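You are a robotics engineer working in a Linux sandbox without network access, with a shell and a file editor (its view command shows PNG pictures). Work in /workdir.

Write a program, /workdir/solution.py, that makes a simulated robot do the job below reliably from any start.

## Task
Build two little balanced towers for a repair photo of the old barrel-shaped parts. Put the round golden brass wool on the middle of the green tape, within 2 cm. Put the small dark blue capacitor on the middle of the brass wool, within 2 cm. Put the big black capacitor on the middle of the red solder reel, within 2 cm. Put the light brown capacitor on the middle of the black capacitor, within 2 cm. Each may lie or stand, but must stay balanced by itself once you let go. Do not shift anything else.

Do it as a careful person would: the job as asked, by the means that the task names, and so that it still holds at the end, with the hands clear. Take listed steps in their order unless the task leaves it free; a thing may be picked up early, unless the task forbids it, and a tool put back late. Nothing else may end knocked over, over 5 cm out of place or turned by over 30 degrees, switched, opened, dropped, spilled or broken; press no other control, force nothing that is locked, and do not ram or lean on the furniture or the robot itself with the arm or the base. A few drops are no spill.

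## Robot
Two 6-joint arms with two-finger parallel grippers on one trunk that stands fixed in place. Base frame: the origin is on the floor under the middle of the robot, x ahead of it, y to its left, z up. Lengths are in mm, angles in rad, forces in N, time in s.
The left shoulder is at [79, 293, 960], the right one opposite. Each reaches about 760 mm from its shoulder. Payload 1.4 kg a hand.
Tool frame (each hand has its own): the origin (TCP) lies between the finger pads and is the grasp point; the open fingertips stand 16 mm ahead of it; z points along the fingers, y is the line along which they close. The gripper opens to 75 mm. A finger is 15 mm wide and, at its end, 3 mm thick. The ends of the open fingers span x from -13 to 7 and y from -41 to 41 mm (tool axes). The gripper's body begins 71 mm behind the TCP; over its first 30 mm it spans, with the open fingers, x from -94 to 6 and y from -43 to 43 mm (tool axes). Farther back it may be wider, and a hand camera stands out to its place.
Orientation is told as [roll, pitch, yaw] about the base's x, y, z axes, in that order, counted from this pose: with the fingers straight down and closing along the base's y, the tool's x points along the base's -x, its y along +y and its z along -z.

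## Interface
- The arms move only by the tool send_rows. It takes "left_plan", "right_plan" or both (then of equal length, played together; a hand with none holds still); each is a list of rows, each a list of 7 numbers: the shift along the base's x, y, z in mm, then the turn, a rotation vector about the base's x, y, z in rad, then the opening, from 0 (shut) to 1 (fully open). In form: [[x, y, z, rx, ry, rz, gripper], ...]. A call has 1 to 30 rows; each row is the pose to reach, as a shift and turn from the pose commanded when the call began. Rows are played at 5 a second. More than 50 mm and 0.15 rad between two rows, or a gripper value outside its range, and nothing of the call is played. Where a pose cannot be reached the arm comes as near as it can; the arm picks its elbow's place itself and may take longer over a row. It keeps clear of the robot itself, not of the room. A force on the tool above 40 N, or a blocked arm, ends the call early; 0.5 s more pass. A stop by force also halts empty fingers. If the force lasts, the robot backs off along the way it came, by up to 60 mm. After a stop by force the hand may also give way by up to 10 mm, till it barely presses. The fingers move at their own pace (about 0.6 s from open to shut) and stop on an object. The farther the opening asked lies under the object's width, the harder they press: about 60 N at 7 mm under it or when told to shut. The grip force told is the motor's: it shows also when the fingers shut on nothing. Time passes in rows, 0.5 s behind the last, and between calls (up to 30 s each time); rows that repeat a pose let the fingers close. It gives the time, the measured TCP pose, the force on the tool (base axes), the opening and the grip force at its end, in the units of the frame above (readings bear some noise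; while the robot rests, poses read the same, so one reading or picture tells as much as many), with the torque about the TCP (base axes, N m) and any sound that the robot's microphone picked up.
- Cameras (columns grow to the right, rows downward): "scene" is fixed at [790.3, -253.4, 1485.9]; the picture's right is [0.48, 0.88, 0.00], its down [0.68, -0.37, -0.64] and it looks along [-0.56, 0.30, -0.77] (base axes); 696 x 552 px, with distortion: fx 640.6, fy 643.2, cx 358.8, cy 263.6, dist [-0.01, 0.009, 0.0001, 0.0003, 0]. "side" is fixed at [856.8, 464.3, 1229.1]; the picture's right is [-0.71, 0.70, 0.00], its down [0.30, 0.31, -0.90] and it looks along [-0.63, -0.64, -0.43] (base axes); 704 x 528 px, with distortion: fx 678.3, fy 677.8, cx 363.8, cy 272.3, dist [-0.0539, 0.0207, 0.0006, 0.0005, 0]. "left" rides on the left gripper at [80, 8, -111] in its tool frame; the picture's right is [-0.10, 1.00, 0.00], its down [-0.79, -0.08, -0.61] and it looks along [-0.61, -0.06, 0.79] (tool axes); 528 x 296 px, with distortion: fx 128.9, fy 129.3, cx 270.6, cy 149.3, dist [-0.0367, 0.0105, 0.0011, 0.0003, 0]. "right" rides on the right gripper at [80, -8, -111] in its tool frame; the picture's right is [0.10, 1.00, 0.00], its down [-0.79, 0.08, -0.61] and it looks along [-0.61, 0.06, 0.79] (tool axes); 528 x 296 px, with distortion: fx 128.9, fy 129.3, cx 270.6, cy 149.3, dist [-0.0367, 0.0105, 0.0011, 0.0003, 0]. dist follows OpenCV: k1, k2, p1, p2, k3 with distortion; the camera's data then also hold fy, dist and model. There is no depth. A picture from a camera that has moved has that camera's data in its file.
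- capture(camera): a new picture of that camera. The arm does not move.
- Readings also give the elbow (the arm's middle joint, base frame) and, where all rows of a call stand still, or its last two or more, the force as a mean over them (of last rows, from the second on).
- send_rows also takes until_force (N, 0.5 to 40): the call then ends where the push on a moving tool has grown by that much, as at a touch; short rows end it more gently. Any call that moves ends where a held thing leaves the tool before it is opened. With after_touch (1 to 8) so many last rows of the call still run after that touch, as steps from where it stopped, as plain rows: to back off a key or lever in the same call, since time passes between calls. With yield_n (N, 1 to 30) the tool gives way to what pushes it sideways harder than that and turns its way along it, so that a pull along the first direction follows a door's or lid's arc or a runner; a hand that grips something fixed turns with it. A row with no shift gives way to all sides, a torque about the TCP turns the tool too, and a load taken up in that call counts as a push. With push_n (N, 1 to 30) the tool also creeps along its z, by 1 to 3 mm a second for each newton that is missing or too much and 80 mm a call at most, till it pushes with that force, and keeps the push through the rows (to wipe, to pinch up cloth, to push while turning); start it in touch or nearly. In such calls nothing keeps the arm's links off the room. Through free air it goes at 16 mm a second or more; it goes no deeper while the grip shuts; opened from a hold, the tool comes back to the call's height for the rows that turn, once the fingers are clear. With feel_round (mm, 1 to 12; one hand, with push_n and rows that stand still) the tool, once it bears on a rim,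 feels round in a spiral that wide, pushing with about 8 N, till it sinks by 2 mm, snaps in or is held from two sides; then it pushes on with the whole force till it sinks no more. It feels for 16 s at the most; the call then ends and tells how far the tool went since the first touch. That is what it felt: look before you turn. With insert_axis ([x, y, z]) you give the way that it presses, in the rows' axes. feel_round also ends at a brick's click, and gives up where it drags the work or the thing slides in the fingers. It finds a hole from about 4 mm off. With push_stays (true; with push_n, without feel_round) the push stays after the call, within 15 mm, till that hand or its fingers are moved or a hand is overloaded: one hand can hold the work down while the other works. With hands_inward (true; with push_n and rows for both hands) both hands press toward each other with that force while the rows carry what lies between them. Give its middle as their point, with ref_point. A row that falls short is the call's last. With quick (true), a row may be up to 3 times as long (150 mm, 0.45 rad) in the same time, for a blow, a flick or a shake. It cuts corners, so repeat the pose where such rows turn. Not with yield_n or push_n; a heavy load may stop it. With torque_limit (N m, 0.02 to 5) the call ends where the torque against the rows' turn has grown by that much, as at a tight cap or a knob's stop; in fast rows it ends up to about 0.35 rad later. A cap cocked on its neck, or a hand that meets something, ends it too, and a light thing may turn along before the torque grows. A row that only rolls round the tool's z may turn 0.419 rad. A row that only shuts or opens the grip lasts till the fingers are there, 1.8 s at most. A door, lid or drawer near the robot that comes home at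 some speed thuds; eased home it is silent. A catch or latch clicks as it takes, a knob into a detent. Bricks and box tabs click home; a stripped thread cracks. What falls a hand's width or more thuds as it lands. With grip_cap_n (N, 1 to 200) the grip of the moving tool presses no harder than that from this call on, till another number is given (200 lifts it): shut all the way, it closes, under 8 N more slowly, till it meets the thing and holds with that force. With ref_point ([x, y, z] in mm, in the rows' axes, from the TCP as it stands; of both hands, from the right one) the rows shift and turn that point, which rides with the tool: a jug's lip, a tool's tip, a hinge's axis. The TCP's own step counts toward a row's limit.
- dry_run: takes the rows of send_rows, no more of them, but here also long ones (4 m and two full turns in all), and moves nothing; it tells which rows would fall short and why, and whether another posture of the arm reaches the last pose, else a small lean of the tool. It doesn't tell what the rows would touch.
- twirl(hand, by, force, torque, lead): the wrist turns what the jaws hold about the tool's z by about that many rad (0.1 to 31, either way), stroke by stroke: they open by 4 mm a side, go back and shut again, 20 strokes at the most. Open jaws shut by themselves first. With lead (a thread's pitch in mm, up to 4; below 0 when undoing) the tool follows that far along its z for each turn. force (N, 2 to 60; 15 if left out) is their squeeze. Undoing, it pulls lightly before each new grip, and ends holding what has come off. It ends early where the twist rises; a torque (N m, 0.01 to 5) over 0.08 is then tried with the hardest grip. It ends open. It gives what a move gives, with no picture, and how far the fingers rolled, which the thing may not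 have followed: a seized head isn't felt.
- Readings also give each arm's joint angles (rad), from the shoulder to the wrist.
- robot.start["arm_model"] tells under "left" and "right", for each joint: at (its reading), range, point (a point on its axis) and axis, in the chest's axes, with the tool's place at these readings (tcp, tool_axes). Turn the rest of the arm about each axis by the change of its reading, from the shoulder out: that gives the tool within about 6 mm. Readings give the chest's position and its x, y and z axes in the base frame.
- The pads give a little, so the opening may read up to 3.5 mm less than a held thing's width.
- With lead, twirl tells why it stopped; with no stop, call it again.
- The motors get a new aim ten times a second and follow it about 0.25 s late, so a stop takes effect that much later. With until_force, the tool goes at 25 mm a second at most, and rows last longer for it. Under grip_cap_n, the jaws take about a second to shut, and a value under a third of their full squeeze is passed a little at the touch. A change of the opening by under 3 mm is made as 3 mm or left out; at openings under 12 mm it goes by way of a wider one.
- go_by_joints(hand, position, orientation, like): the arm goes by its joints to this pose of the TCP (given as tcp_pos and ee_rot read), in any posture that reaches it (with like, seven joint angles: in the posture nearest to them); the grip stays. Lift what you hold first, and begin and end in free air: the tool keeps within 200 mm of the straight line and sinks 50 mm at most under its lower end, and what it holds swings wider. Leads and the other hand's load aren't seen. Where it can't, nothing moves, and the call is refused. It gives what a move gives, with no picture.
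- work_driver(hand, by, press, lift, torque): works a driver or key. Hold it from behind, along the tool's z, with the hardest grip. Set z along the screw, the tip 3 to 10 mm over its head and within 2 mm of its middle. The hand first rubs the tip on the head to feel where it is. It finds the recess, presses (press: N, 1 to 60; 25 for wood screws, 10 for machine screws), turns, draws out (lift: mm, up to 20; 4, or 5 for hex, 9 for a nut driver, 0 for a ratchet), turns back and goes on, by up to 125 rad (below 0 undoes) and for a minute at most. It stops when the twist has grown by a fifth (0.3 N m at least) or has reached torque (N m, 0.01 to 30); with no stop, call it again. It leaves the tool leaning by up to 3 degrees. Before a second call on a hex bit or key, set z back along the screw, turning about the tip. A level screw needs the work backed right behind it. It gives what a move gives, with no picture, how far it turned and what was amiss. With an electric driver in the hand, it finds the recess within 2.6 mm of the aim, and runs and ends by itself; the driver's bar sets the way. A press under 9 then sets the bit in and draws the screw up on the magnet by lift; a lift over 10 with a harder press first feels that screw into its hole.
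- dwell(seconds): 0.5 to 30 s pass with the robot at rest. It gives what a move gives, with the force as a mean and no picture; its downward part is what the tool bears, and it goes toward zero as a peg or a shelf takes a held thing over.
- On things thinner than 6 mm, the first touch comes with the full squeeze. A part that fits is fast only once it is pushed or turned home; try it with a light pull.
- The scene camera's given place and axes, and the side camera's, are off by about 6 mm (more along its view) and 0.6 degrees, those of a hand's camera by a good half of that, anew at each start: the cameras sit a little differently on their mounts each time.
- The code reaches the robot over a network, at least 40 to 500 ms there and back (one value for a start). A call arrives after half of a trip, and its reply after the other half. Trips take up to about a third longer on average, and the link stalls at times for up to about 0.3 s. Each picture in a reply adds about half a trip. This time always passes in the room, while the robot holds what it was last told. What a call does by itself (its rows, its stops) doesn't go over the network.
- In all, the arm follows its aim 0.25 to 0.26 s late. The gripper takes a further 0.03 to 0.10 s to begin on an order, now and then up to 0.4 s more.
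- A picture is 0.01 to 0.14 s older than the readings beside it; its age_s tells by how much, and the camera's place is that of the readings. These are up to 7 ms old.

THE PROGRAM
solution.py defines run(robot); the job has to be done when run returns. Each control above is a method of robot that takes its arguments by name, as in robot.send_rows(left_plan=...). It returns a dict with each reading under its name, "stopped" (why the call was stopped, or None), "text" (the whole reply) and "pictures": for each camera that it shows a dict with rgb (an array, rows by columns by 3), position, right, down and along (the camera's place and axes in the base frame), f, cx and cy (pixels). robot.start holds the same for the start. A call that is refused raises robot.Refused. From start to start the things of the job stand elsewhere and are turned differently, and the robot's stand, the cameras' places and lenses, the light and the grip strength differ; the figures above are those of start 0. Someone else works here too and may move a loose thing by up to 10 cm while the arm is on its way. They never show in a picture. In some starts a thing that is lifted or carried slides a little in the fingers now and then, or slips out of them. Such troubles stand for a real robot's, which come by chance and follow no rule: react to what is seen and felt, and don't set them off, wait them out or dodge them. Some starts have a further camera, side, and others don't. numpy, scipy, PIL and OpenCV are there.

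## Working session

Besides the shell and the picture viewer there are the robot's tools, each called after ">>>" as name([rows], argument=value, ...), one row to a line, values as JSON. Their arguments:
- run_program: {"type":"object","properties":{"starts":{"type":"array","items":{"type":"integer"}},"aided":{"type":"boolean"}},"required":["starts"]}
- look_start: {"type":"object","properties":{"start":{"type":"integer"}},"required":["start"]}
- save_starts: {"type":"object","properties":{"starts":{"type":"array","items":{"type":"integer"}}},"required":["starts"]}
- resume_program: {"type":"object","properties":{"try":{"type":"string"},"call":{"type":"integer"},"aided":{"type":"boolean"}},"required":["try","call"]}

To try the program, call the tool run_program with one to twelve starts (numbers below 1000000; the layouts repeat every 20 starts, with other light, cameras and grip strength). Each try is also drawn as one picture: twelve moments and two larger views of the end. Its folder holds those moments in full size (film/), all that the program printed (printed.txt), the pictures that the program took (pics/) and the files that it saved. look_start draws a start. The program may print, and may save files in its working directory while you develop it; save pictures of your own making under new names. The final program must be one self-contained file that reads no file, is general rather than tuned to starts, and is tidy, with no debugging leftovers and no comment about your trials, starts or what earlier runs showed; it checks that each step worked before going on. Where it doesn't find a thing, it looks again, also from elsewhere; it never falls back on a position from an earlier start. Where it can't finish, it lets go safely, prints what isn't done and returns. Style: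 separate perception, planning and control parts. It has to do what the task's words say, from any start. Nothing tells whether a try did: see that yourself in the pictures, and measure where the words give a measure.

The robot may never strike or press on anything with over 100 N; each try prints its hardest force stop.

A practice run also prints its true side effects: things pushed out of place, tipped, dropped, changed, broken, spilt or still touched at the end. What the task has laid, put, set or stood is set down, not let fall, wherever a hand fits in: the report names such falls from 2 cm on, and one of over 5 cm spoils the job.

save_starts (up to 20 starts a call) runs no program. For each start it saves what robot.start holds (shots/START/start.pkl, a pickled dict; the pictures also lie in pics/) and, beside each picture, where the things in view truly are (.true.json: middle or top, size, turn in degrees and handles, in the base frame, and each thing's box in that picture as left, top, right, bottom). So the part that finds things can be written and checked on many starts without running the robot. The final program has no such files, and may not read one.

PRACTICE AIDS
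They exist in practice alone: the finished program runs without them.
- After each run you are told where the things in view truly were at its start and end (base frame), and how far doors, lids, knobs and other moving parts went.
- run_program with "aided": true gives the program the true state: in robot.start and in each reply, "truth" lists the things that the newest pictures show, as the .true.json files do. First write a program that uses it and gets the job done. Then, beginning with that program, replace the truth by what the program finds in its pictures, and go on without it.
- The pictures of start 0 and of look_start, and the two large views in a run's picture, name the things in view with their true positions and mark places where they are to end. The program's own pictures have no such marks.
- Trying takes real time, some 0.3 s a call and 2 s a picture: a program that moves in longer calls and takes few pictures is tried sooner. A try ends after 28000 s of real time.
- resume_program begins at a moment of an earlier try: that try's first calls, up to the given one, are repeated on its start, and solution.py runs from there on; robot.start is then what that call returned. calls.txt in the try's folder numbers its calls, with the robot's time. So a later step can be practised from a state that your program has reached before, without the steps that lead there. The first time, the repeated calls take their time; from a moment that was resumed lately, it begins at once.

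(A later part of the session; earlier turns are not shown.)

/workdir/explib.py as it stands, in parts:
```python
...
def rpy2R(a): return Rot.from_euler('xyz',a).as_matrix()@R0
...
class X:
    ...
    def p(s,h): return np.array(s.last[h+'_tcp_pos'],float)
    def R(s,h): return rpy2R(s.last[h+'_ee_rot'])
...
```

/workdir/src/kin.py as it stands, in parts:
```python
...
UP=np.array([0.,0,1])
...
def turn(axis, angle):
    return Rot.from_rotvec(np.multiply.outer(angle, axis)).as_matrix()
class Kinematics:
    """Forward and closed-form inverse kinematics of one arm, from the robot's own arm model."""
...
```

View /workdir/v/a.jpg

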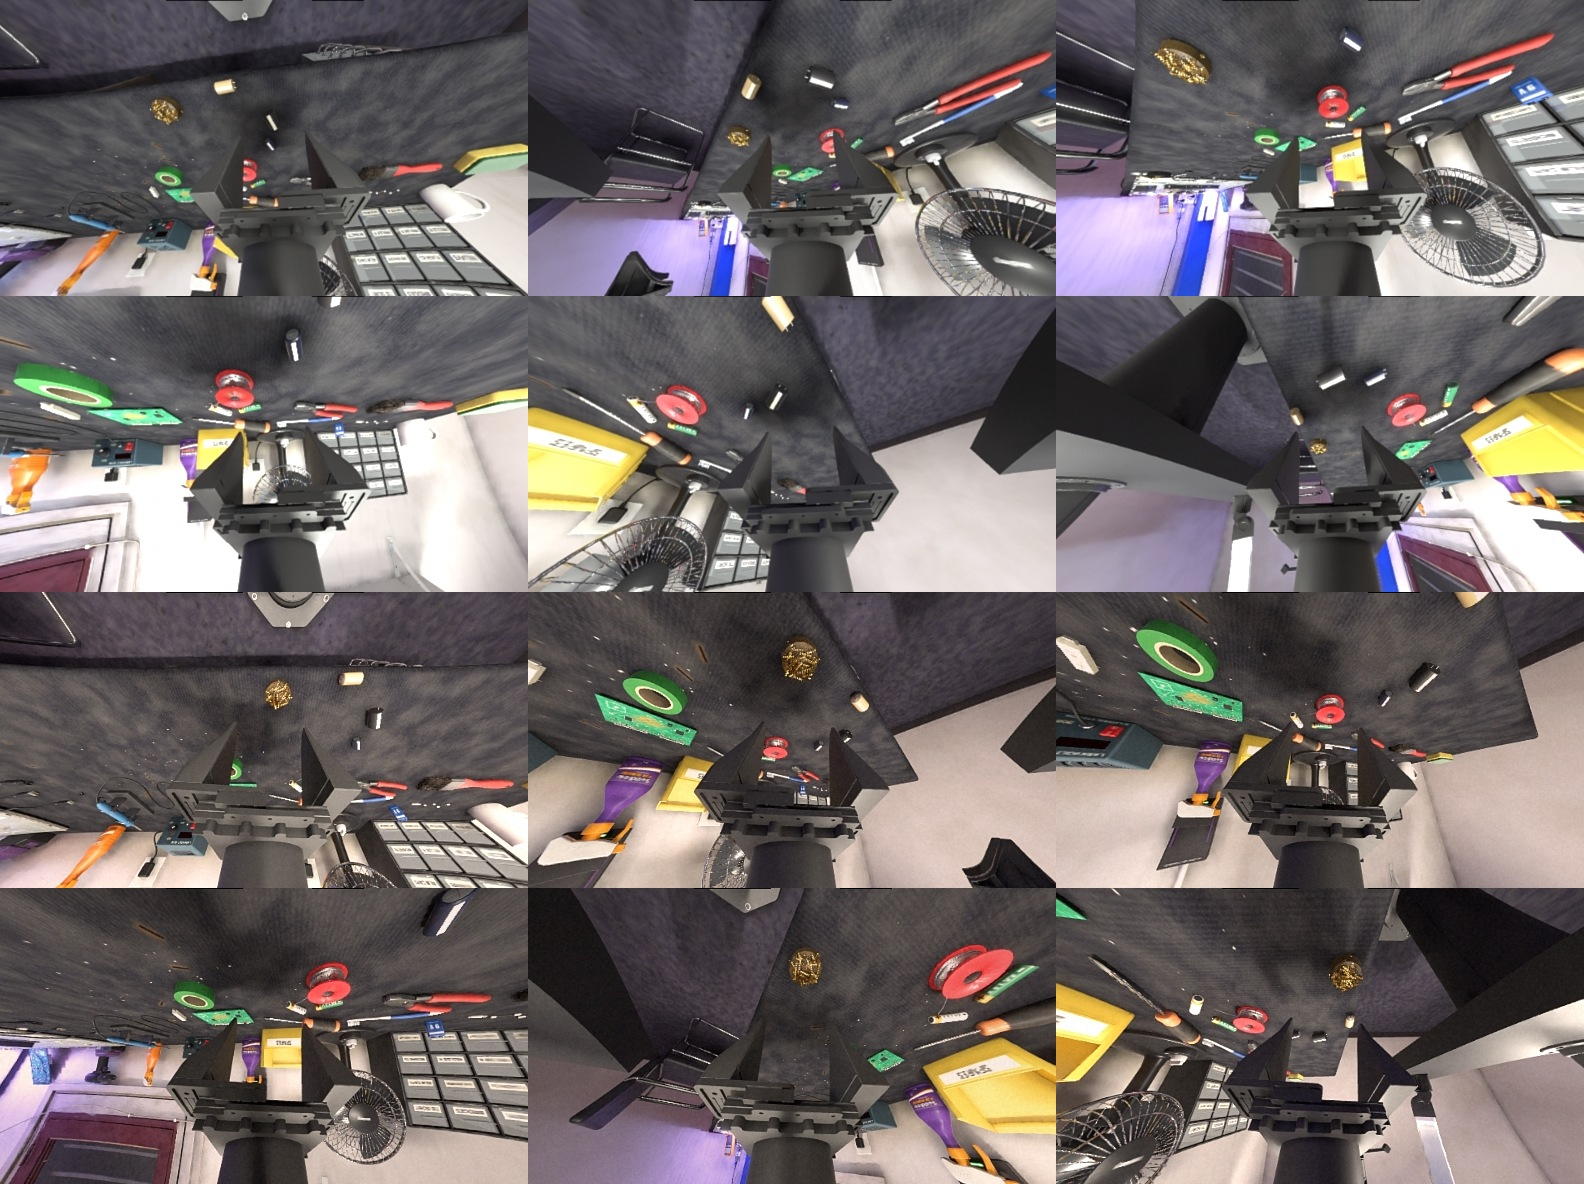

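```bash
cd /workdir; cat > src/vis.py <<'E'
from kin import *
import cv2
from collections import namedtuple
TABLE=780.
class View:
    """One picture with its lens and the camera's pose (columns of R: right, down, along)."""

    def __init__(self, camera, picture):
        self.camera = camera
        self.rgb = np.asarray(picture["rgb"], np.float32)
        self.p = np.array(picture["position"], float)
        axes = np.column_stack([picture[k] for k in ("right", "down", "along")])
        self.R = Rot.from_matrix(axes).as_matrix()
        self.f = picture["f"]
        self.lens = np.array([[self.f, 0, picture["cx"]], [0, picture.get("fy", self.f), picture["cy"]], [0, 0, 1]])
        self.dist = np.array(picture.get("dist", np.zeros(5)), float)
        self.blur = 0.8

    def project(self, points):
        local = (np.reshape(points, (-1, 3)) - self.p) @ self.R
        local[:, 2] = np.maximum(local[:, 2], 1.0)
        return cv2.projectPoints(local, np.zeros(3), np.zeros(3), self.lens, self.dist)[0][:, 0]

    def rays(self, pixels):
        flat = cv2.undistortPoints(np.reshape(pixels, (-1, 1, 2)).astype(np.float32), self.lens, self.dist)[:, 0]
        return np.column_stack([flat, np.ones(len(flat))]) @ self.R.T

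# part: radius, low, high, hole, offset ; axis = local z
def shape(name, d):
    if name=='tape': return [dict(r=d['r'],lo=d['h']/2-19,hi=d['h']/2,hole=d['hole'],ring=d['ring'])]
    if name=='reel': return [dict(r=d['r'],lo=-14,hi=-14+d['fl']),dict(r=d['wire'],lo=-14,hi=d['top']-d['fl'],hole=d['hole']),dict(r=d['r'],lo=d['top']-d['fl'],hi=d['top'],hole=d['hole'])]
    if name=='wool': return [dict(r=d['r'],lo=-12,hi=d['h']-12),dict(r=d['r2'],lo=0,hi=d['h2']-12)]
    P=[dict(r=d['r'],lo=-d['l']/2,hi=d['l']/2,stripe=d['stripe'],ring=d['r']*0.78)]
    P+=[dict(r=0.55,lo=-d['l']/2-d['lead'],hi=0,off=s*d['gap']/2) for s in(-1,1)]
    if name=='brown': P.append(dict(r=d['dr'],lo=0,hi=d['l']/2+d['dome']))
    return P
DIM={'tape':dict(r=31,h=19,hole=15.5,ring=18),'reel':dict(r=27,fl=2,top=14,wire=23,hole=6),'wool':dict(r=22,h=14,r2=18,h2=24),
 'black':dict(r=11,l=32,stripe=2.8,lead=4,gap=10),'blue':dict(r=8,l=24,stripe=2.1,lead=4,gap=7.5),'brown':dict(r=9,l=27,stripe=2.3,lead=4,gap=7.5,dr=6,dome=2.5)}
HALF={'tape':9.5,'reel':14,'wool':12,'black':11,'blue':8,'brown':9}
SECT=8; NB=2*SECT+4
def cast(parts,p,R,eye,rays):
    o=((eye-p)@R).astype(np.float32); d=(rays@R.astype(np.float32)).T.copy()
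    depth=np.full(len(rays),np.inf,np.float32); lab=np.zeros(len(rays),np.float32)
    a=d[0]**2+d[1]**2
    for k,c in enumerate(parts):
        ox,oy=o[0],o[1]-c.get('off',0)
        b=(ox*d[0]+oy*d[1])/a; gap=b*b-(ox*ox+oy*oy)/a
        i=np.flatnonzero(gap+c['r']**2/a>0)
        dx,dy,dz=d[:,i]; b,gap,ai=b[i],gap[i],a[i]
        root=np.sqrt(gap+c['r']**2/ai)
        t0,t1=(c['lo']-o[2])/dz,(c['hi']-o[2])/dz
        near,far=np.minimum(t0,t1),np.minimum(np.maximum(t0,t1),root-b)
        t=np.maximum(near,-b-root); end=near>=t
        rad=np.hypot(ox+t*dx,oy+t*dy)
        inner=end&(rad<c.get('hole',0))
        if inner.any(): t=np.where(inner,np.sqrt(np.maximum(gap+c['hole']**2/ai,0))-b,t)
        x,y=ox+t*dx,oy+t*dy
        l=(np.arctan2(y,-x)*(SECT/2/np.pi))%SECT
        if 'stripe' in c: l=np.where((x<0)&(abs(y)<c['stripe']),2*SECT,l)
        l=np.where(end,np.where(dz>0,2*SECT+1,np.where(rad<c.get('ring',0),2*SECT+2,2*SECT+3)),l)
        l=np.where(inner,SECT,l)
        ok=(t<far)&(t<depth[i])&(t>0)
        depth[i[ok]]=t[ok]; lab[i[ok]]=l[ok]+k*NB
    return depth,lab
SUB=np.array([[(i+.5)/7-.5,((3*i)%7+.5)/7-.5] for i in range(7)])
def lying(yaw,roll=0): return Rot.from_euler('ZXY',[yaw,roll,np.pi/2]).as_matrix()
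class Patch:
    def __init__(s,view,parts,p,R,margin=4):
        ang=np.linspace(0,2*np.pi,12,endpoint=False)
        pts=np.vstack([np.column_stack([c['r']*np.cos(ang),c['r']*np.sin(ang),np.full(12,c[e])]) for c in parts for e in('lo','hi')])
        uv=view.project(pts@R.T+p); H,W=view.rgb.shape[:2]
        s.x0,s.y0=np.maximum(np.floor(uv.min(0)-margin-2),0).astype(int); s.x1,s.y1=np.minimum(np.ceil(uv.max(0)+margin+3),[W,H]).astype(int)
        s.shape=(s.y1-s.y0,s.x1-s.x0)
        gx,gy=np.meshgrid(np.arange(s.x0,s.x1),np.arange(s.y0,s.y1))
        s.px=np.column_stack([gx.ravel(),gy.ravel()])
        s.rays=view.rays(s.px[:,None]+SUB+PIX).astype(np.float32)
        s.img=view.rgb[s.y0:s.y1,s.x0:s.x1].reshape(-1,3); s.view=view; s.margin=margin
        s.own=np.repeat(np.arange(len(s.px)),len(SUB))
    def basis(s,parts,p,R):
        depth,lab=cast(parts,p,R,s.view.p,s.rays); i=np.flatnonzero(np.isfinite(depth)); lab=lab[i]
        lo=lab.astype(int); w=lab-lo; hi=np.where(lo%NB==SECT-1,lo+1-SECT,lo+1); n=NB*len(parts)+1; N=len(s.px)
        B=np.bincount(s.own[i]*n+lo,1-w,N*n)+np.bincount(s.own[i]*n+hi,w,N*n)
        return B.reshape(N,n).astype(np.float32)/len(SUB)
    def soft(s,B,sig): return cv2.GaussianBlur(B.reshape(*s.shape,-1),(0,0),sig).reshape(len(B),-1)
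PIX=np.zeros(2)
def fit(view,make,x0,steps,iters=8,prior=None,margin=4,dbg=None):
    x=np.array(x0,float); sig=view.blur
    for it in range(iters):
        if it in(0,2): 
            P=Patch(view,*make(x),margin); w=np.ones(len(P.px))
            cover=P.basis(*make(x)).sum(1).reshape(P.shape)
            m=cv2.dilate((cover>0.2).astype(np.uint8),cv2.getStructuringElement(2,(2*margin+1,)*2)).ravel()>0
            u=(P.px-P.px.mean(0))/np.ptp(P.px,axis=0); ramp=np.column_stack([np.ones(len(u)),u,u*u,u[:,0]*u[:,1]])
        def design(x,use=None,sig_=None):
            B=P.basis(*make(x))
            if use is None: use=B.sum(0)>0.3
            B=P.soft(B[:,use],sig_ or sig)
            return np.hstack([B,(1-B.sum(1,keepdims=True))*ramp]),use
        B,use=design(x); W=(w*m)[:,None]
        G=np.linalg.inv(B.T@(B*W)+0.02*np.eye(B.shape[1])); mean=(P.img*W).sum(0)/W.sum()
        C=G@(B.T@((P.img-mean)*W)); res=P.img-mean-B@C
        J=[(design(x+e,use)[0]-design(x-e,use)[0])@C/2 for e in np.diag(steps)]
        J.append((design(x,use,sig+.1)[0]-B)@C)
        J=np.array([(j-B@(G@(B.T@(j*W))))*np.sqrt(W) for j in J]).reshape(len(J),-1)
        var=(res**2*W).sum()/(3*W.sum())
        H=J@J.T/var/6; g=J@(res*np.sqrt(W)).ravel()/var/6
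        pr=np.append((np.array(steps)/prior)**2 if prior is not None else np.zeros(len(x)),0.1)
        d=np.linalg.solve(H+np.diag(pr+0.02),g-pr*np.append((x-x0)/steps,(sig-view.blur)/.1))
        d/=max(1,np.abs(d[:-1]).max()/3)
        x+=d[:-1]*steps; sig=np.clip(sig+.1*d[-1],.35,1.6)
        e=(res**2).mean(1); w=1/(1+e/(9*max(var,16)))
    if dbg is not None: dbg.append(np.hstack([a.reshape(*P.shape,3) for a in(P.img,(B@C+mean)*m[:,None],128+2*res*m[:,None])]))
    return x,np.sqrt(np.diag(np.linalg.inv(H+np.diag(pr+1e-4))))[:-1]*steps,np.sqrt(var),sig
E
cat > dev.py <<'E'
import sys; sys.path.insert(0,'src')
import pickle,json,glob,numpy as np,cv2
np.set_printoptions(precision=2,suppress=True,linewidth=200)
SH={'tape':'insulating tape','reel':'reel of solder wire','wool':'brass wool','black':'big black capacitor','blue':'dark blue capacitor','brown':'bulged brown capacitor'}
def load(i):
    s=pickle.load(open(f'shots/{i}/start.pkl','rb')); T={}
    for f in glob.glob(f'shots/{i}/pics/*.true.json'):
        for t in json.load(open(f))['things']: T[t['name']]=t
    return s,T
def tpose(T,n):
    t=T[SH[n]]; c=np.array(t['centre'],float); y=np.radians(t['yaw']); cs,sn=np.cos(y),np.sin(y)
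    off={'reel':(-10.5,-7.5),'black':(2,0),'blue':(1.7,0),'brown':(0,0)}.get(n,(0,0))
    c[:2]+=[cs*off[0]-sn*off[1],sn*off[0]+cs*off[1]]
    c[2]+={'tape':.5,'wool':-2.3}.get(n,0)
    return c,y
def sheet(ims,path,cols=4,w=480):
    ims=[cv2.resize(np.clip(i,0,255).astype(np.uint8),(w,w//3),interpolation=cv2.INTER_NEAREST) for i in ims]
    while len(ims)%cols: ims.append(ims[0]*0)
    cv2.imwrite(path,np.vstack([np.hstack(ims[i:i+cols]) for i in range(0,len(ims),cols)])[...,::-1])
E
cat > an2.py <<'E'
from dev import *; from vis import *; import time
# first pass: coarse shift by brute force on residual, then free dims
dbg=[]; out={n:[] for n in SH}
t0=time.time()
for i in [0,1,3,7,8,9,13,14,17,18]:
  s,T=load(i)
  for cam in['scene','side']:
    v=View(cam,s['pictures'][cam]); TT={t['name']:t for t in json.load(open(f'shots/{i}/pics/000_{cam}.true.json'))['things']}
    for n in SH:
        if 'box' not in TT.get(SH[n],{}): continue
        c,y=tpose(T,n); b=np.array(TT[SH[n]]['box']); 
        if b[:2].min()<10 or b[2]>680 or b[3]>520: continue
        sh=(b[:2]+b[2:])/2-.5-v.project(T[SH['tape']]['centre'] if 0 else T[SH[n]]['centre'])[0]
        if n=='tape': shift=sh
        if n!='reel': shift=sh
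        mm=np.linalg.norm(c-v.p)/v.f; keys=list(DIM[n]); R=lying(y) if n in('black','blue','brown') else np.eye(3)
        ray=(c-v.p); 
        mk=lambda x:(shape(n,dict(zip(keys,x[3:]))),c+v.R[:,:2]@x[:2],turn(UP,x[2])@R)
        x0=[*(shift*mm),0,*DIM[n].values()]
        x,sd,rms,sig=fit(v,lambda x:mk([*x,*DIM[n].values()]),x0[:3],[.5*mm,.5*mm,.03],prior=[9,9,.03],iters=5)
        x,sd,rms,sig=fit(v,mk,[*x,*DIM[n].values()],[.5*mm,.5*mm,.03]+[.4]*len(keys),prior=[9,9,.03]+[2]*len(keys),dbg=dbg if i in(7,8,18) else None,iters=6)
        out[n].append([*x[3:],rms,sig])
for n in SH: print(n,list(DIM[n]),np.median(out[n],0),np.std(out[n],0))
print(time.time()-t0)
sheet(dbg,'v/a.png')
E
python3 an2.py
```

```text
tape ['r', 'h', 'hole', 'ring'] [31.25 19.1  16.8  20.4  10.3   0.44] [0.23 0.46 0.93 1.56 1.82 0.08]
reel ['r', 'fl', 'top', 'wire', 'hole'] [28.02  3.08 12.94 24.17  7.94 18.9   0.65] [0.31 1.33 1.27 1.11 0.35 1.9  0.17]
wool ['r', 'h', 'r2', 'h2'] [21.14 16.8  17.8  23.12 22.16  0.82] [0.56 1.82 1.73 1.29 3.13 0.24]
black ['r', 'l', 'stripe', 'lead', 'gap'] [10.85 33.67  3.11  4.    9.23  8.9   0.49] [0.63 0.54 0.31 0.64 0.87 1.41 0.09]
blue ['r', 'l', 'stripe', 'lead', 'gap'] [ 8.25 24.67  2.53  4.    6.81  9.68  0.52] [0.77 0.55 0.43 0.5  0.86 2.22 0.1 ]
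brown ['r', 'l', 'stripe', 'lead', 'gap', 'dr', 'dome'] [ 8.91 27.88  2.51  4.    7.5   6.23  2.63  8.72  0.63] [0.64 0.56 0.92 0.33 0.47 0.95 1.75 2.26 0.19]
29.73365545272827
```

View /workdir/v/a.png

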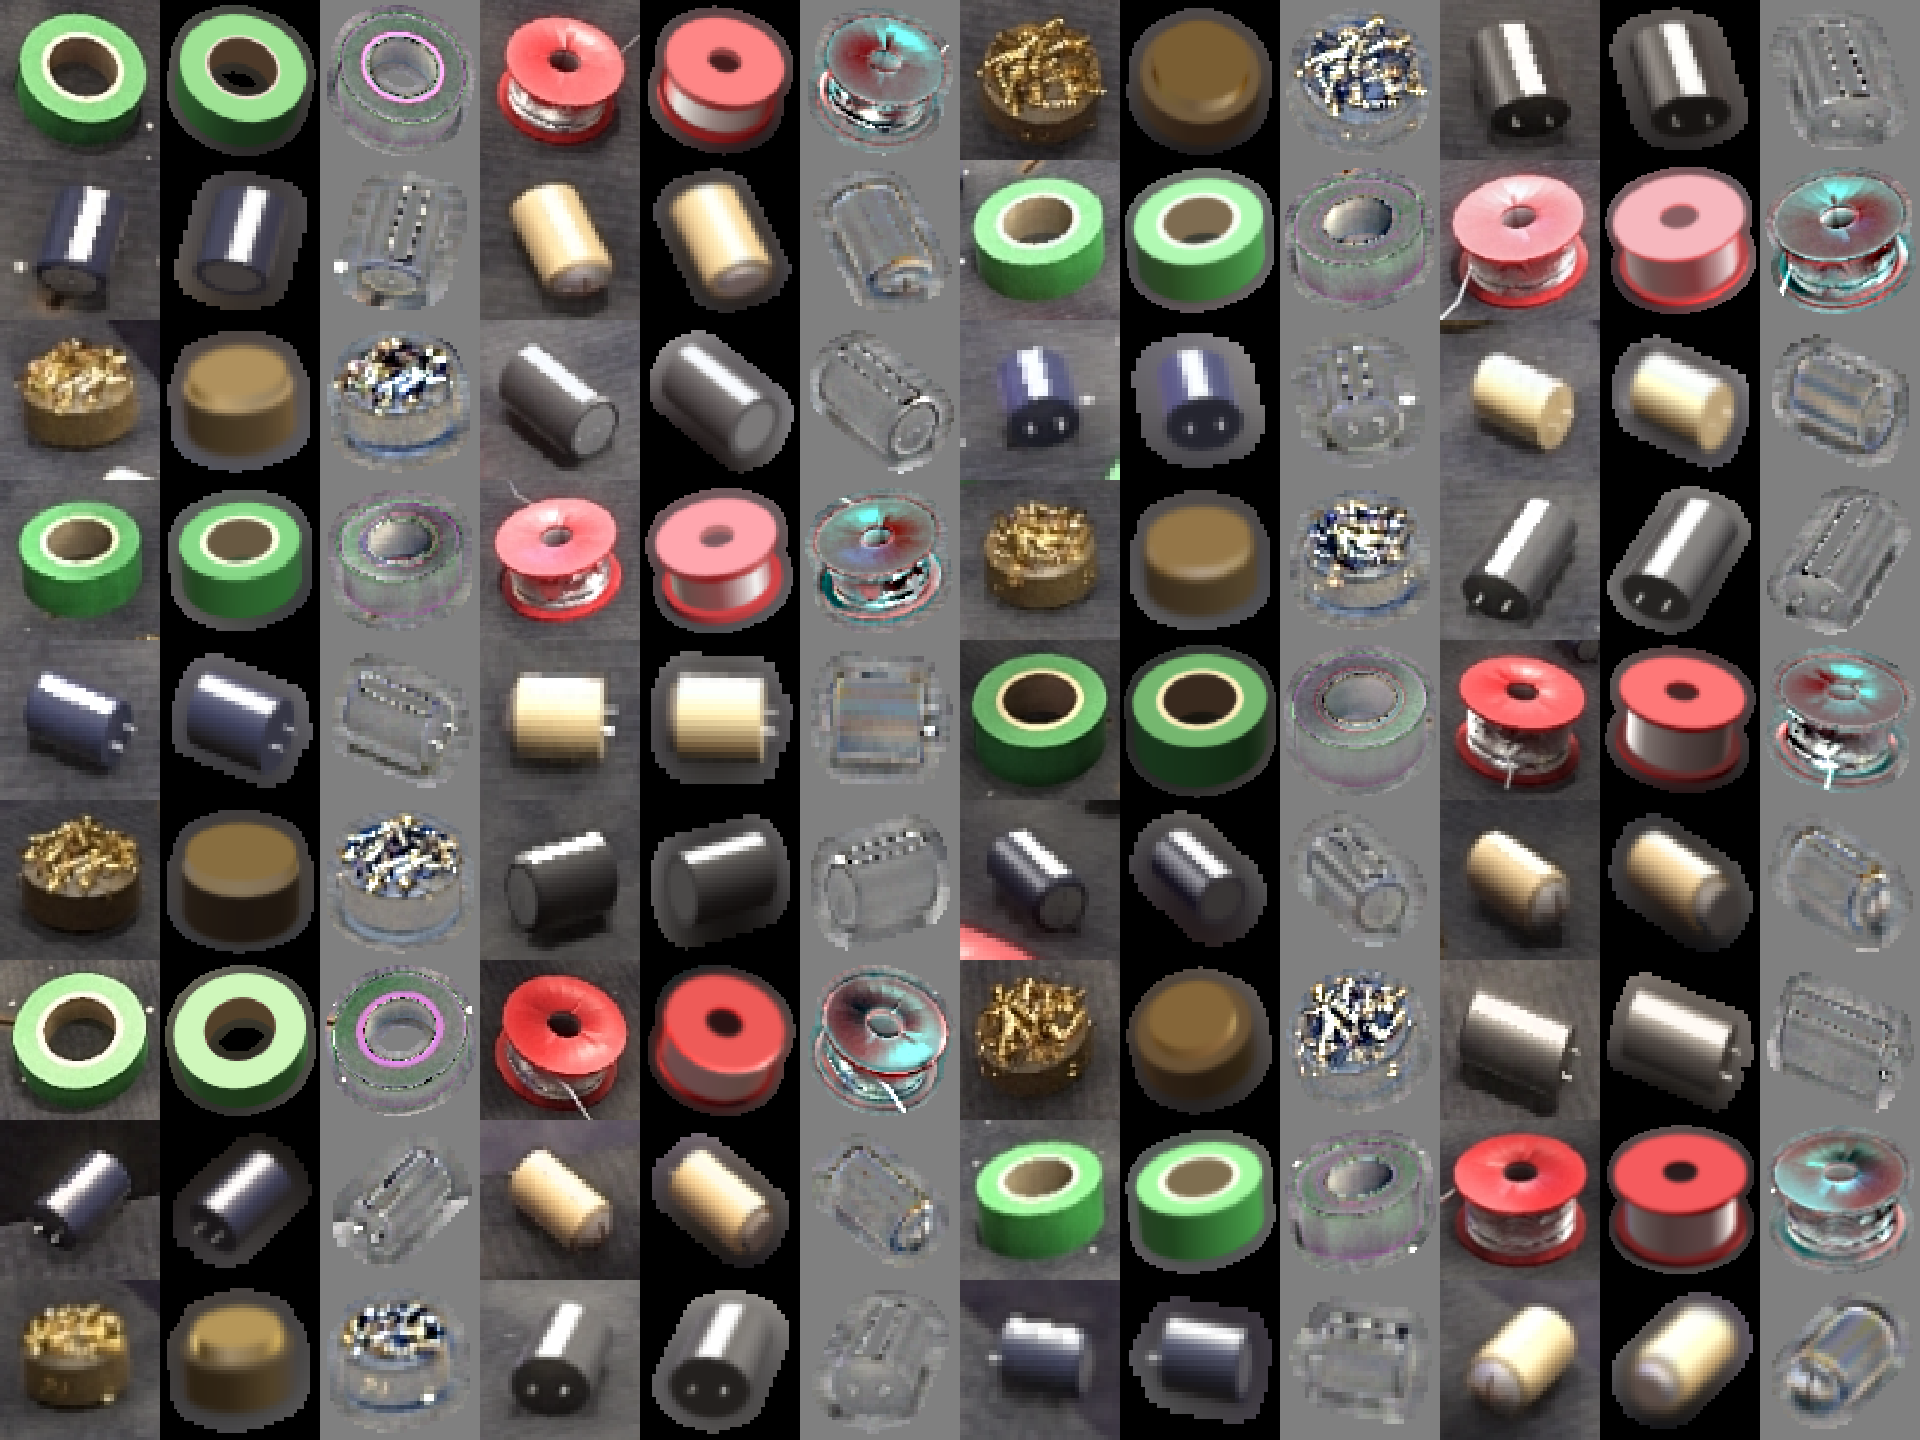

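```bash
cd /workdir; python3 - <<'E'
import re
s=open('src/vis.py').read()
a=s.index("DIM={"); b=s.index("HALF=")
s=s[:a]+"""DIM={'tape':dict(r=31.1,h=19,hole=16.8,ring=20.2),'reel':dict(r=28,fl=2.5,top=13.5,wire=24,hole=8),'wool':dict(r=21,h=16,r2=18,h2=24),
 'black':dict(r=11,l=33.6,stripe=3.0,lead=3.5,gap=9.5),'blue':dict(r=8,l=24.6,stripe=2.4,lead=3.5,gap=7),'brown':dict(r=9,l=28,stripe=2.5,lead=3.5,gap=7.5,dr=6,dome=2.5)}
"""+s[b:]
open('src/vis.py','w').write(s)
E
cat > an3.py <<'E'
from dev import *; from vis import *; from explib import rpy2R
from scipy.optimize import least_squares
def truecam(v,T,boxes,dbg=None):
    p0,R0=v.p.copy(),v.R.copy()
    def setp(x): v.p=p0+x[:3]; v.R=Rot.from_rotvec(x[3:]).as_matrix()@R0
    def f(x):
        setp(x); return np.concatenate([(v.project(t['centre'])[0]-(np.array(t['box'][:2])+t['box'][2:])/2+.5)/1.5 for t in boxes if 'box' in t and t['size'][0]<65]+[x[:3]/8,x[3:]/.08])
    x=least_squares(f,np.zeros(6),loss='soft_l1').x; setp(x)
    for rep in range(2):
        obs=[]
        for n in SH:
            c,y=tpose(T,n); uv=v.project(c)[0]
            if SH[n] not in [t['name'] for t in boxes if 'box' in t] or not(25<uv[0]<500 and 18<uv[1]<280) or (uv[1]>140 and 170<uv[0]<365): continue
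            mm=((c-v.p)@v.R[:,2])/v.f; R=lying(y) if n in('black','blue','brown') else np.eye(3); parts=shape(n,DIM[n])
            A=np.column_stack([v.R[:,0],v.R[:,1],(c-v.p)/np.linalg.norm(c-v.p)])
            xx,sd,rms,sig=fit(v,lambda x:(parts,c+A@x[:3],turn(UP,x[3])@R),np.zeros(4),[.5*mm,.5*mm,6*mm,.03],prior=[9,9,20,.03],iters=5,margin=3,dbg=dbg if rep else None)
            obs.append((n,c,v.project(c+A@xx[:3])[0],np.linalg.norm(c+A@xx[:3]-v.p),mm))
        def f(x):
            setp(x); return np.concatenate([np.append((v.project(c)[0]-uv)/np.hypot(.25,(1.2 if n in('wool','reel') else .5)/mm),(np.linalg.norm(c-v.p)/r-1)/(.01 if n in('tape','reel') else .03)) for n,c,uv,r,mm in obs]+[x[:3]/15,x[3:]/.1])
        o=least_squares(f,x,loss='soft_l1'); x=o.x; setp(x)
    return x,np.sqrt(np.diag(np.linalg.inv(o.jac.T@o.jac))),{n:np.round(np.append(v.project(c)[0]-uv,100*(np.linalg.norm(c-v.p)/r-1)),1).tolist() for n,c,uv,r,mm in obs}
if __name__=='__main__':
  for st in sys.argv[1:]:
    L=pickle.load(open(f'runs/{st}/log.pkl','rb')); s,T=load(int(st.split('start')[1])); dbg=[]
    for t,c,r in L:
        if t=='st': last=r
        if t!='cal': continue
        v=View(c,r['pictures'][c]); tcp=np.array(last[c+'_tcp_pos']); R=rpy2R(last[c+'_ee_rot']); p0=v.p.copy()
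        x,sd,res=truecam(v,T,r['truth'],dbg)
        dt=v.p+Rot.from_rotvec(x[3:]).apply(tcp-p0)-tcp
        print(c,tcp.round(),np.degrees(last[c+'_ee_rot']).round(),'dTCP',dt.round(1),'rot',np.degrees(x[3:]).round(1),'sd',sd[:3].round(1),np.degrees(sd[3:]).round(1)); print('      ',res)
    sheet(dbg[:36],'v/a.png')
E
python3 an3.py 004_start6 004_start13
```

```text
left [400. 100. 903.] [-0. -1.  0.] dTCP [0. 0. 0.] rot [0. 0. 0.] sd [15. 15. 15.] [5.7 5.7 5.7]
       {}
left [420.  58. 882.] [ -0. -20. -45.] dTCP [0. 0. 0.] rot [0. 0. 0.] sd [15. 15. 15.] [5.7 5.7 5.7]
       {}
left [500.  39. 900.] [  0. -30. -30.] dTCP [0. 0. 0.] rot [0. 0. 0.] sd [15. 15. 15.] [5.7 5.7 5.7]
       {}
left [522.  59. 880.] [ -0. -40.  10.] dTCP [0. 0. 0.] rot [0. 0. 0.] sd [15. 15. 15.] [5.7 5.7 5.7]
       {}
left [399. 120. 880.] [  0. -10.  60.] dTCP [ 0. -0.  0.] rot [0. 0. 0.] sd [15. 15. 15.] [5.7 5.7 5.7]
       {}
left [421.  82. 882.] [  0. -25. -90.] dTCP [0. 0. 0.] rot [0. 0. 0.] sd [15. 15. 15.] [5.7 5.7 5.7]
       {}
right [402. -98. 900.] [ 0. -0.  0.] dTCP [0. 0. 0.] rot [0. 0. 0.] sd [15. 15. 15.] [5.7 5.7 5.7]
       {}
right [420. -59. 880.] [  0. -20.  45.] dTCP [0. 0. 0.] rot [0. 0. 0.] sd [15. 15. 15.] [5.7 5.7 5.7]
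       {}
right [501. -38. 903.] [ -0. -30.  30.] dTCP [0. 0. 0.] rot [0. 0. 0.] sd [15. 15. 15.] [5.7 5.7 5.7]
       {}
right [520. -59. 879.] [  0. -40. -10.] dTCP [0. 0. 0.] rot [0. 0. 0.] sd [15. 15. 15.] [5.7 5.7 5.7]
       {}
right [ 399. -120.  879.] [ -0. -10. -60.] dTCP [0. 0. 0.] rot [0. 0. 0.] sd [15. 15. 15.] [5.7 5.7 5.7]
       {}
right [422. -79. 884.] [  0. -25.  90.] dTCP [0. 0. 0.] rot [0. 0. 0.] sd [15. 15. 15.] [5.7 5.7 5.7]
       {}Traceback (most recent call last):
  File "/workdir/an3.py", line 32, in <module>
    sheet(dbg[:36],'v/a.png')
    ~~~~~^^^^^^^^^^^^^^^^^^^^
  File "/workdir/dev.py", line 19, in sheet
    cv2.imwrite(path,np.vstack([np.hstack(ims[i:i+cols]) for i in range(0,len(ims),cols)])[...,::-1])
                     ~~~~~~~~~^^^^^^^^^^^^^^^^^^^^^^^^^^^^^^^^^^^^^^^^^^^^^^^^^^^^^^^^^^^^
    return _nx.concatenate(arrs, 0, dtype=dtype, casting=casting)
           ~~~~~~~~~~~~~~~^^^^^^^^^^^^^^^^^^^^^^^^^^^^^^^^^^^^^^^
ValueError: need at least one array to concatenate
```

```bash
cd /workdir; cat > an4.py <<'E'
from dev import *; from vis import *; from explib import rpy2R
ims=[]
for st,k in[('004_start13',3),('004_start6',9)]:
    L=pickle.load(open(f'runs/{st}/log.pkl','rb')); F=[]
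    for t,c,r in L:
        if t=='st': last=r
        if t=='cal': F.append((c,r,last))
    c,r,last=F[k]; v=View(c,r['pictures'][c]); tcp=np.array(last[c+'_tcp_pos']); R=rpy2R(last[c+'_ee_rot'])
    print(c,(v.p-tcp)@R, (R.T@v.R).round(4).tolist())
    Z=7; x0,y0=150,115
    im=cv2.resize((255*(v.rgb[y0:y0+140,x0:x0+240]/255)**.6).astype(np.uint8),None,fx=Z,fy=Z,interpolation=cv2.INTER_CUBIC)[...,::-1].copy()
    for P in [(0,0,0)]+[(x,s*y,16) for s in(-1,1) for x in(-13,7) for y in(37.5,41)]+[(6,s*43,z) for s in(-1,1) for z in(-71,-101)]:
        u=(v.project(tcp+R@P)[0]-[x0,y0]+.5)*Z; cv2.circle(im,tuple(u.astype(int)),3,(0,0,255),-1)
    ims.append(im)
cv2.imwrite('v/a.jpg',np.vstack(ims))
E
python3 an4.py
```

```text
left [  79.8    7.7 -110.9] [[-0.0962, -0.7864, -0.6101], [0.9954, -0.0749, -0.0605], [0.0019, -0.6131, 0.79]]
right [  77.5   -8.6 -108.6] [[0.0979, -0.7865, -0.6097], [0.9952, 0.077, 0.0605], [-0.0006, -0.6127, 0.7903]]
```

View /workdir/v/a.jpg

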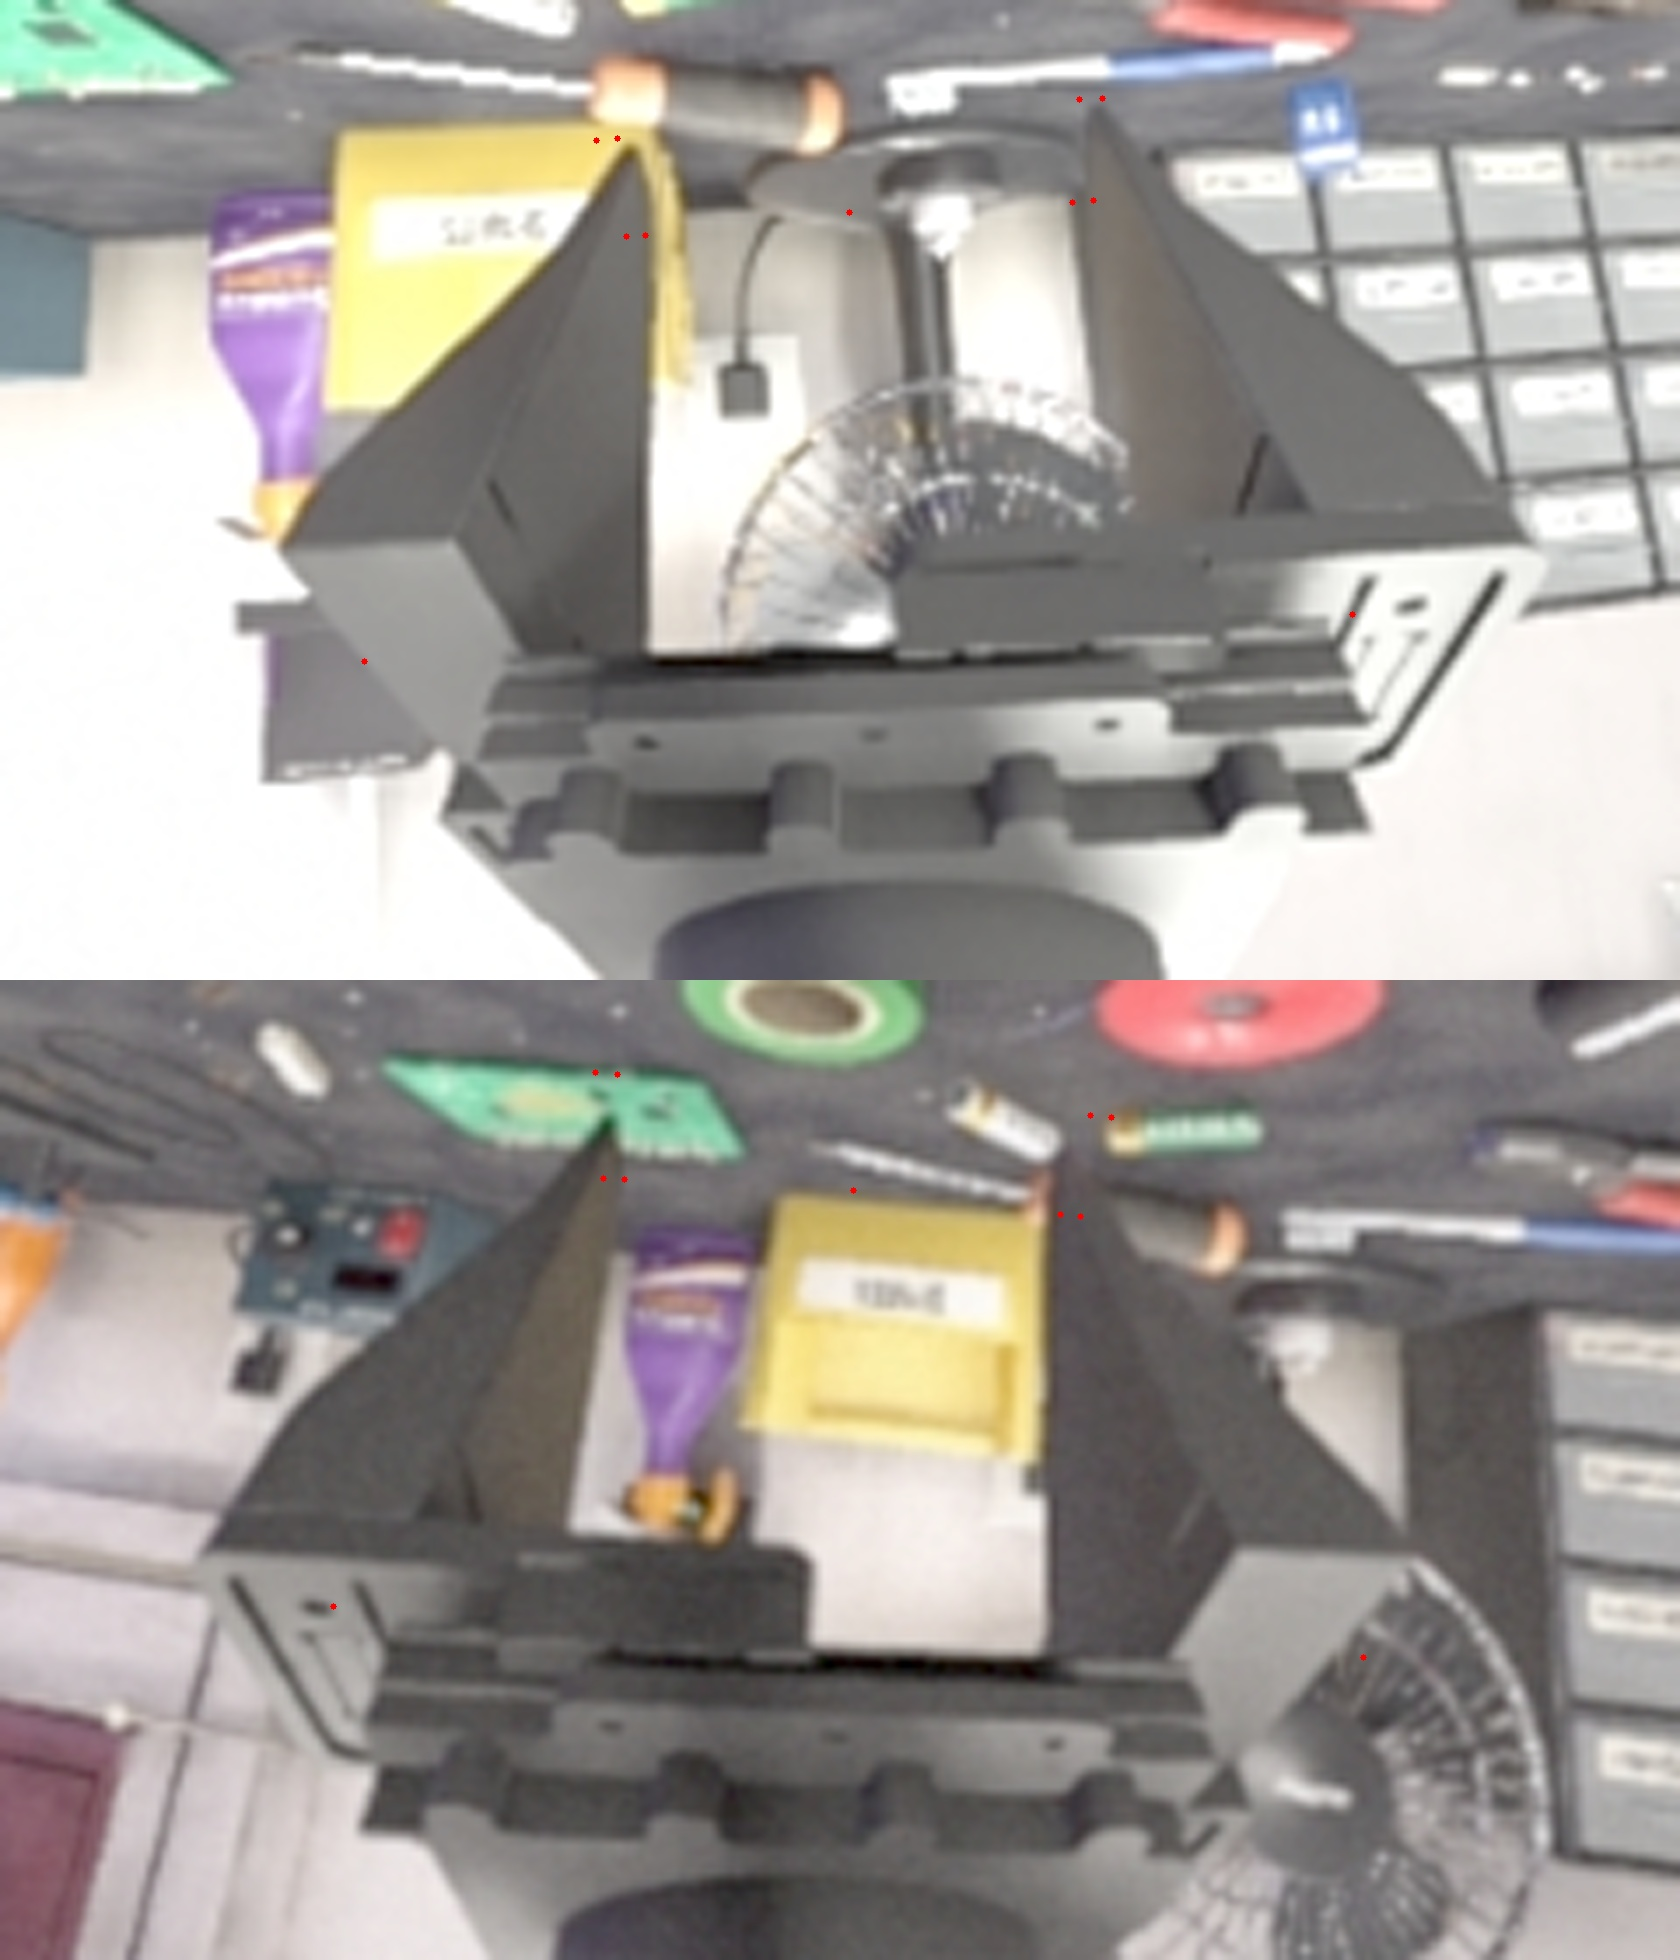

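```bash
cd /workdir; cat > an5.py <<'E'
from dev import *; from vis import *; from explib import rpy2R
# mean mirrored picture, aligned by ECC, to draw the edge model on
ims=[];M=[]
for i in range(20):
    s,T=load(i)
    for h in('left','right'):
        v=View(h,s['pictures'][h]); tcp=np.array(s[h+'_tcp_pos']); R=rpy2R(s[h+'_ee_rot'])
        M.append([*((v.p-tcp)@R),v.f,*v.lens[:2,2]])
print(np.array(M)[:12]); print(np.std(np.abs(M),0))
L=pickle.load(open(f'runs/004_start13/log.pkl','rb')); F=[]
for t,c,r in L:
    if t=='st': last=r
    if t=='cal':
        v=View(c,r['pictures'][c]); tcp=np.array(last[c+'_tcp_pos']); R=rpy2R(last[c+'_ee_rot']); print(c,(v.p-tcp)@R, [k for k in r if k not in('pictures','truth')] if not F else ''); F.append((v,tcp,R))
v,tcp,R=F[3]
def bp(u,ax,val):
    d=v.rays(np.array(u)/7-.5+[150,115])[0]@R; o=(v.p-tcp)@R; return (o+d*(val-o[ax])/d[ax]).round(1)
for u in[(630,148),(455,540),(650,250),(650,650),(520,655)]: print(u,'y=-37.5',bp(u,1,-37.5-2))
for u in[(1098,112),(1310,505),(1075,210),(1110,520)]: print(u,'y=37.5',bp(u,1,37.5-2))
for u in[(630,148),(570,240),(283,548),(455,540),(1098,112),(1180,200),(1400,370),(1510,500),(1310,505),(1545,545),(595,720),(1165,700),(625,850),(1215,838),(1370,828),(900,570),(900,655)]: print(u,'x=6',bp(u,0,6))
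E
python3 an5.py
```

```text
[[  80.8    7.9 -111.3  128.9  270.6  149.3]
 [  80.1   -6.9 -112.1  128.9  270.6  149.3]
 [  80.5    7.5 -111.   128.9  270.6  149.3]
 [  81.    -7.3 -112.   128.9  270.6  149.3]
 [  80.4    8.2 -110.7  128.9  270.6  149.3]
 [  79.2   -7.8 -112.4  128.9  270.6  149.3]
 [  80.1    7.5 -110.9  128.9  270.6  149.3]
 [  81.8   -8.1 -112.2  128.9  270.6  149.3]
 [  80.4    8.1 -111.2  128.9  270.6  149.3]
 [  79.2   -8.4 -111.8  128.9  270.6  149.3]
 [  80.3    7.7 -110.8  128.9  270.6  149.3]
 [  80.8   -8.1 -111.8  128.9  270.6  149.3]]
[0.6 0.5 0.7 0.  0.  0. ]
left [  80.1    7.7 -111.2] ['stopped', 'text', 'taken']
left [  80.4    7.9 -110.7] 
left [  80.3    8.2 -111. ] 
left [  79.8    7.7 -110.9] 
left [  80.7    7.3 -110.8] 
left [  80.3    7.8 -111. ] 
right [  81.3   -8.5 -112. ] 
right [  80.8   -7.8 -112.5] 
right [  80.4   -7.6 -112.6] 
right [  80.2   -8.9 -111.8] 
right [  79.6   -9.  -111.8] 
right [  80.7   -7.  -112.2] 
(630, 148) y=-37.5 [ -1.2 -39.5  26.6]
(455, 540) y=-37.5 [  5.1 -39.5 -58. ]
(650, 250) y=-37.5 [-20.6 -39.5  21.7]
(650, 650) y=-37.5 [-62.1 -39.5 -34. ]
(520, 655) y=-37.5 [-16.2 -39.5 -58.9]
(1098, 112) y=37.5 [16.1 35.5 -3.5]
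(1310, 505) y=37.5 [ 22.8  35.5 -71.7]
(1075, 210) y=37.5 [-7.  35.5  5.8]
(1110, 520) y=37.5 [-38.   35.5 -30.3]
(630, 148) x=6 [  6.  -35.3  14.3]
(570, 240) x=6 [  6.  -39.3  -9.7]
(283, 548) x=6 [  6.  -57.2 -58.6]
(455, 540) x=6 [  6.  -38.9 -58.6]
(1098, 112) x=6 [ 6.  39.9 13.5]
(1180, 200) x=6 [  6.   45.6 -11.3]
(1400, 370) x=6 [  6.   59.3 -44.3]
(1510, 500) x=6 [  6.   61.5 -61. ]
(1310, 505) x=6 [  6.   43.7 -60.1]
(1545, 545) x=6 [  6.   61.9 -65.7]
(595, 720) x=6 [  6.  -20.5 -76.8]
(1165, 700) x=6 [  6.   25.7 -77.2]
(625, 850) x=6 [  6.  -16.1 -86.4]
(1215, 838) x=6 [  6.   26.7 -87. ]
(1370, 828) x=6 [  6.   37.5 -86.8]
(900, 570) x=6 [  6.    5.3 -64.4]
(900, 655) x=6 [  6.    4.9 -72.4]
```

```bash
cd /workdir; cat > an5.py <<'E'
from dev import *; from vis import *; from explib import rpy2R
for h in('left','right'):
  M=[]
  for i in range(20):
    s,T=load(i)
    v=View(h,s['pictures'][h]); tcp=np.array(s[h+'_tcp_pos']); R=rpy2R(s[h+'_ee_rot'])
    K=Kinematics(s['arm_model'][h],np.array([0,0,960.]))
    M.append([*((v.p-tcp)@R),*((v.p-K.tcp)@K.tool),*((v.p-tcp)@v.R),*np.degrees(Rot.from_matrix(R.T@v.R).as_euler('xyz')),*np.degrees(Rot.from_matrix(K.tool.T@v.R).as_euler('xyz'))])
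  print(np.mean(M,0)); print(np.std(M,0))
for st in ['004_start6','004_start13']:
  L=pickle.load(open(f'runs/{st}/log.pkl','rb'))
  for t,c,r in L:
    if t=='st': last=r
    if t=='cal':
        v=View(c,r['pictures'][c]); tcp=np.array(last[c+'_tcp_pos']); R=rpy2R(last[c+'_ee_rot']); print(c,(v.p-tcp)@R,(v.p-tcp)@v.R,np.degrees(Rot.from_matrix(R.T@v.R).as_euler('xyz')),r['taken'],last['clock'])
E
python3 an5.py
```

```text
[  80.4    7.9 -110.9   80.4    7.9 -110.9    0.     4.  -137.2  -37.8    0.    95.6  -37.7   -0.    95.6]
[0.2 0.3 0.2 0.2 0.2 0.1 0.3 0.3 0.2 0.1 0.1 0.1 0.1 0.1 0. ]
[  80.2   -7.9 -111.8   80.2   -7.9 -111.8   -0.     4.7 -137.8  -37.8    0.    84.4  -37.7   -0.    84.4]
[0.9 0.7 0.7 0.9 0.7 0.7 0.6 0.6 0.9 0.1 0.1 0.  0.  0.1 0. ]
left [  80.1    7.7 -110.9] [  -0.2    4.1 -136.9] [-37.7   0.   95.7]  83.5
left [  80.6    8.1 -111.2] [   0.2    4.  -137.5] [-37.7   0.   95.6]  87.1
left [  80.3    8.5 -111. ] [   0.6    4.  -137.2] [-37.7  -0.   95.6]  89.5
left [  80.5    7.9 -110.8] [   0.3    3.9 -137.1] [-37.8   0.1  95.5]  92.8
left [  80.     7.9 -110.7] [   0.     4.2 -136.8] [-37.7   0.   95.6]  96.5
left [  80.4    8.3 -110.9] [   0.3    4.1 -137.2] [-37.8  -0.1  95.6]  102.9
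right [  78.    -8.2 -109.2] [  -0.6    4.8 -134.3] [-37.7  -0.   84.4]  112.3
right [  78.1   -8.4 -109.1] [  -1.     4.8 -134.3] [-37.8  -0.1  84.4]  115.8
right [  78.2   -8.1 -108.9] [  -0.5    4.6 -134.2] [-37.8   0.   84.4]  118.3
right [  77.5   -8.6 -108.6] [  -0.9    4.9 -133.6] [-37.8   0.   84.4]  121.5
right [  77.4   -7.6 -108.9] [  -0.1    5.2 -133.7] [-37.8   0.   84.4]  125.2
right [  78.4   -8.2 -109.5] [  -0.5    4.7 -134.8] [-37.7   0.   84.4]  131.4
left [  80.1    7.7 -111.2] [  -0.5    4.6 -137.1] [-37.8  -0.1  95.6]  89.2
left [  80.4    7.9 -110.7] [  -0.     4.3 -137. ] [-37.9  -0.   95.6]  92.9
left [  80.3    8.2 -111. ] [   0.2    4.5 -137.1] [-37.9  -0.1  95.6]  95.6
left [  79.8    7.7 -110.9] [  -0.2    4.7 -136.8] [-37.8  -0.1  95.5]  99.0
left [  80.7    7.3 -110.8] [  -0.8    3.6 -137.2] [-37.7  -0.1  95.6]  102.9
left [  80.3    7.8 -111. ] [   0.2    4.3 -137.2] [-37.8   0.1  95.6]  109.4
right [  81.3   -8.5 -112. ] [  -0.8    4.  -138.6] [-37.8  -0.1  84.4]  119.4
right [  80.8   -7.8 -112.5] [  -0.3    4.5 -138.7] [-37.7  -0.2  84.4]  123.2
right [  80.4   -7.6 -112.6] [   0.     5.2 -138.5] [-37.8  -0.2  84.3]  126.1
right [  80.2   -8.9 -111.8] [  -1.1    4.8 -137.8] [-37.8  -0.1  84.3]  129.6
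right [  79.6   -9.  -111.8] [  -1.2    5.4 -137.5] [-37.9  -0.   84.4]  133.5
right [  80.7   -7.  -112.2] [   0.8    4.4 -138.4] [-37.7  -0.1  84.3]  140.0
```

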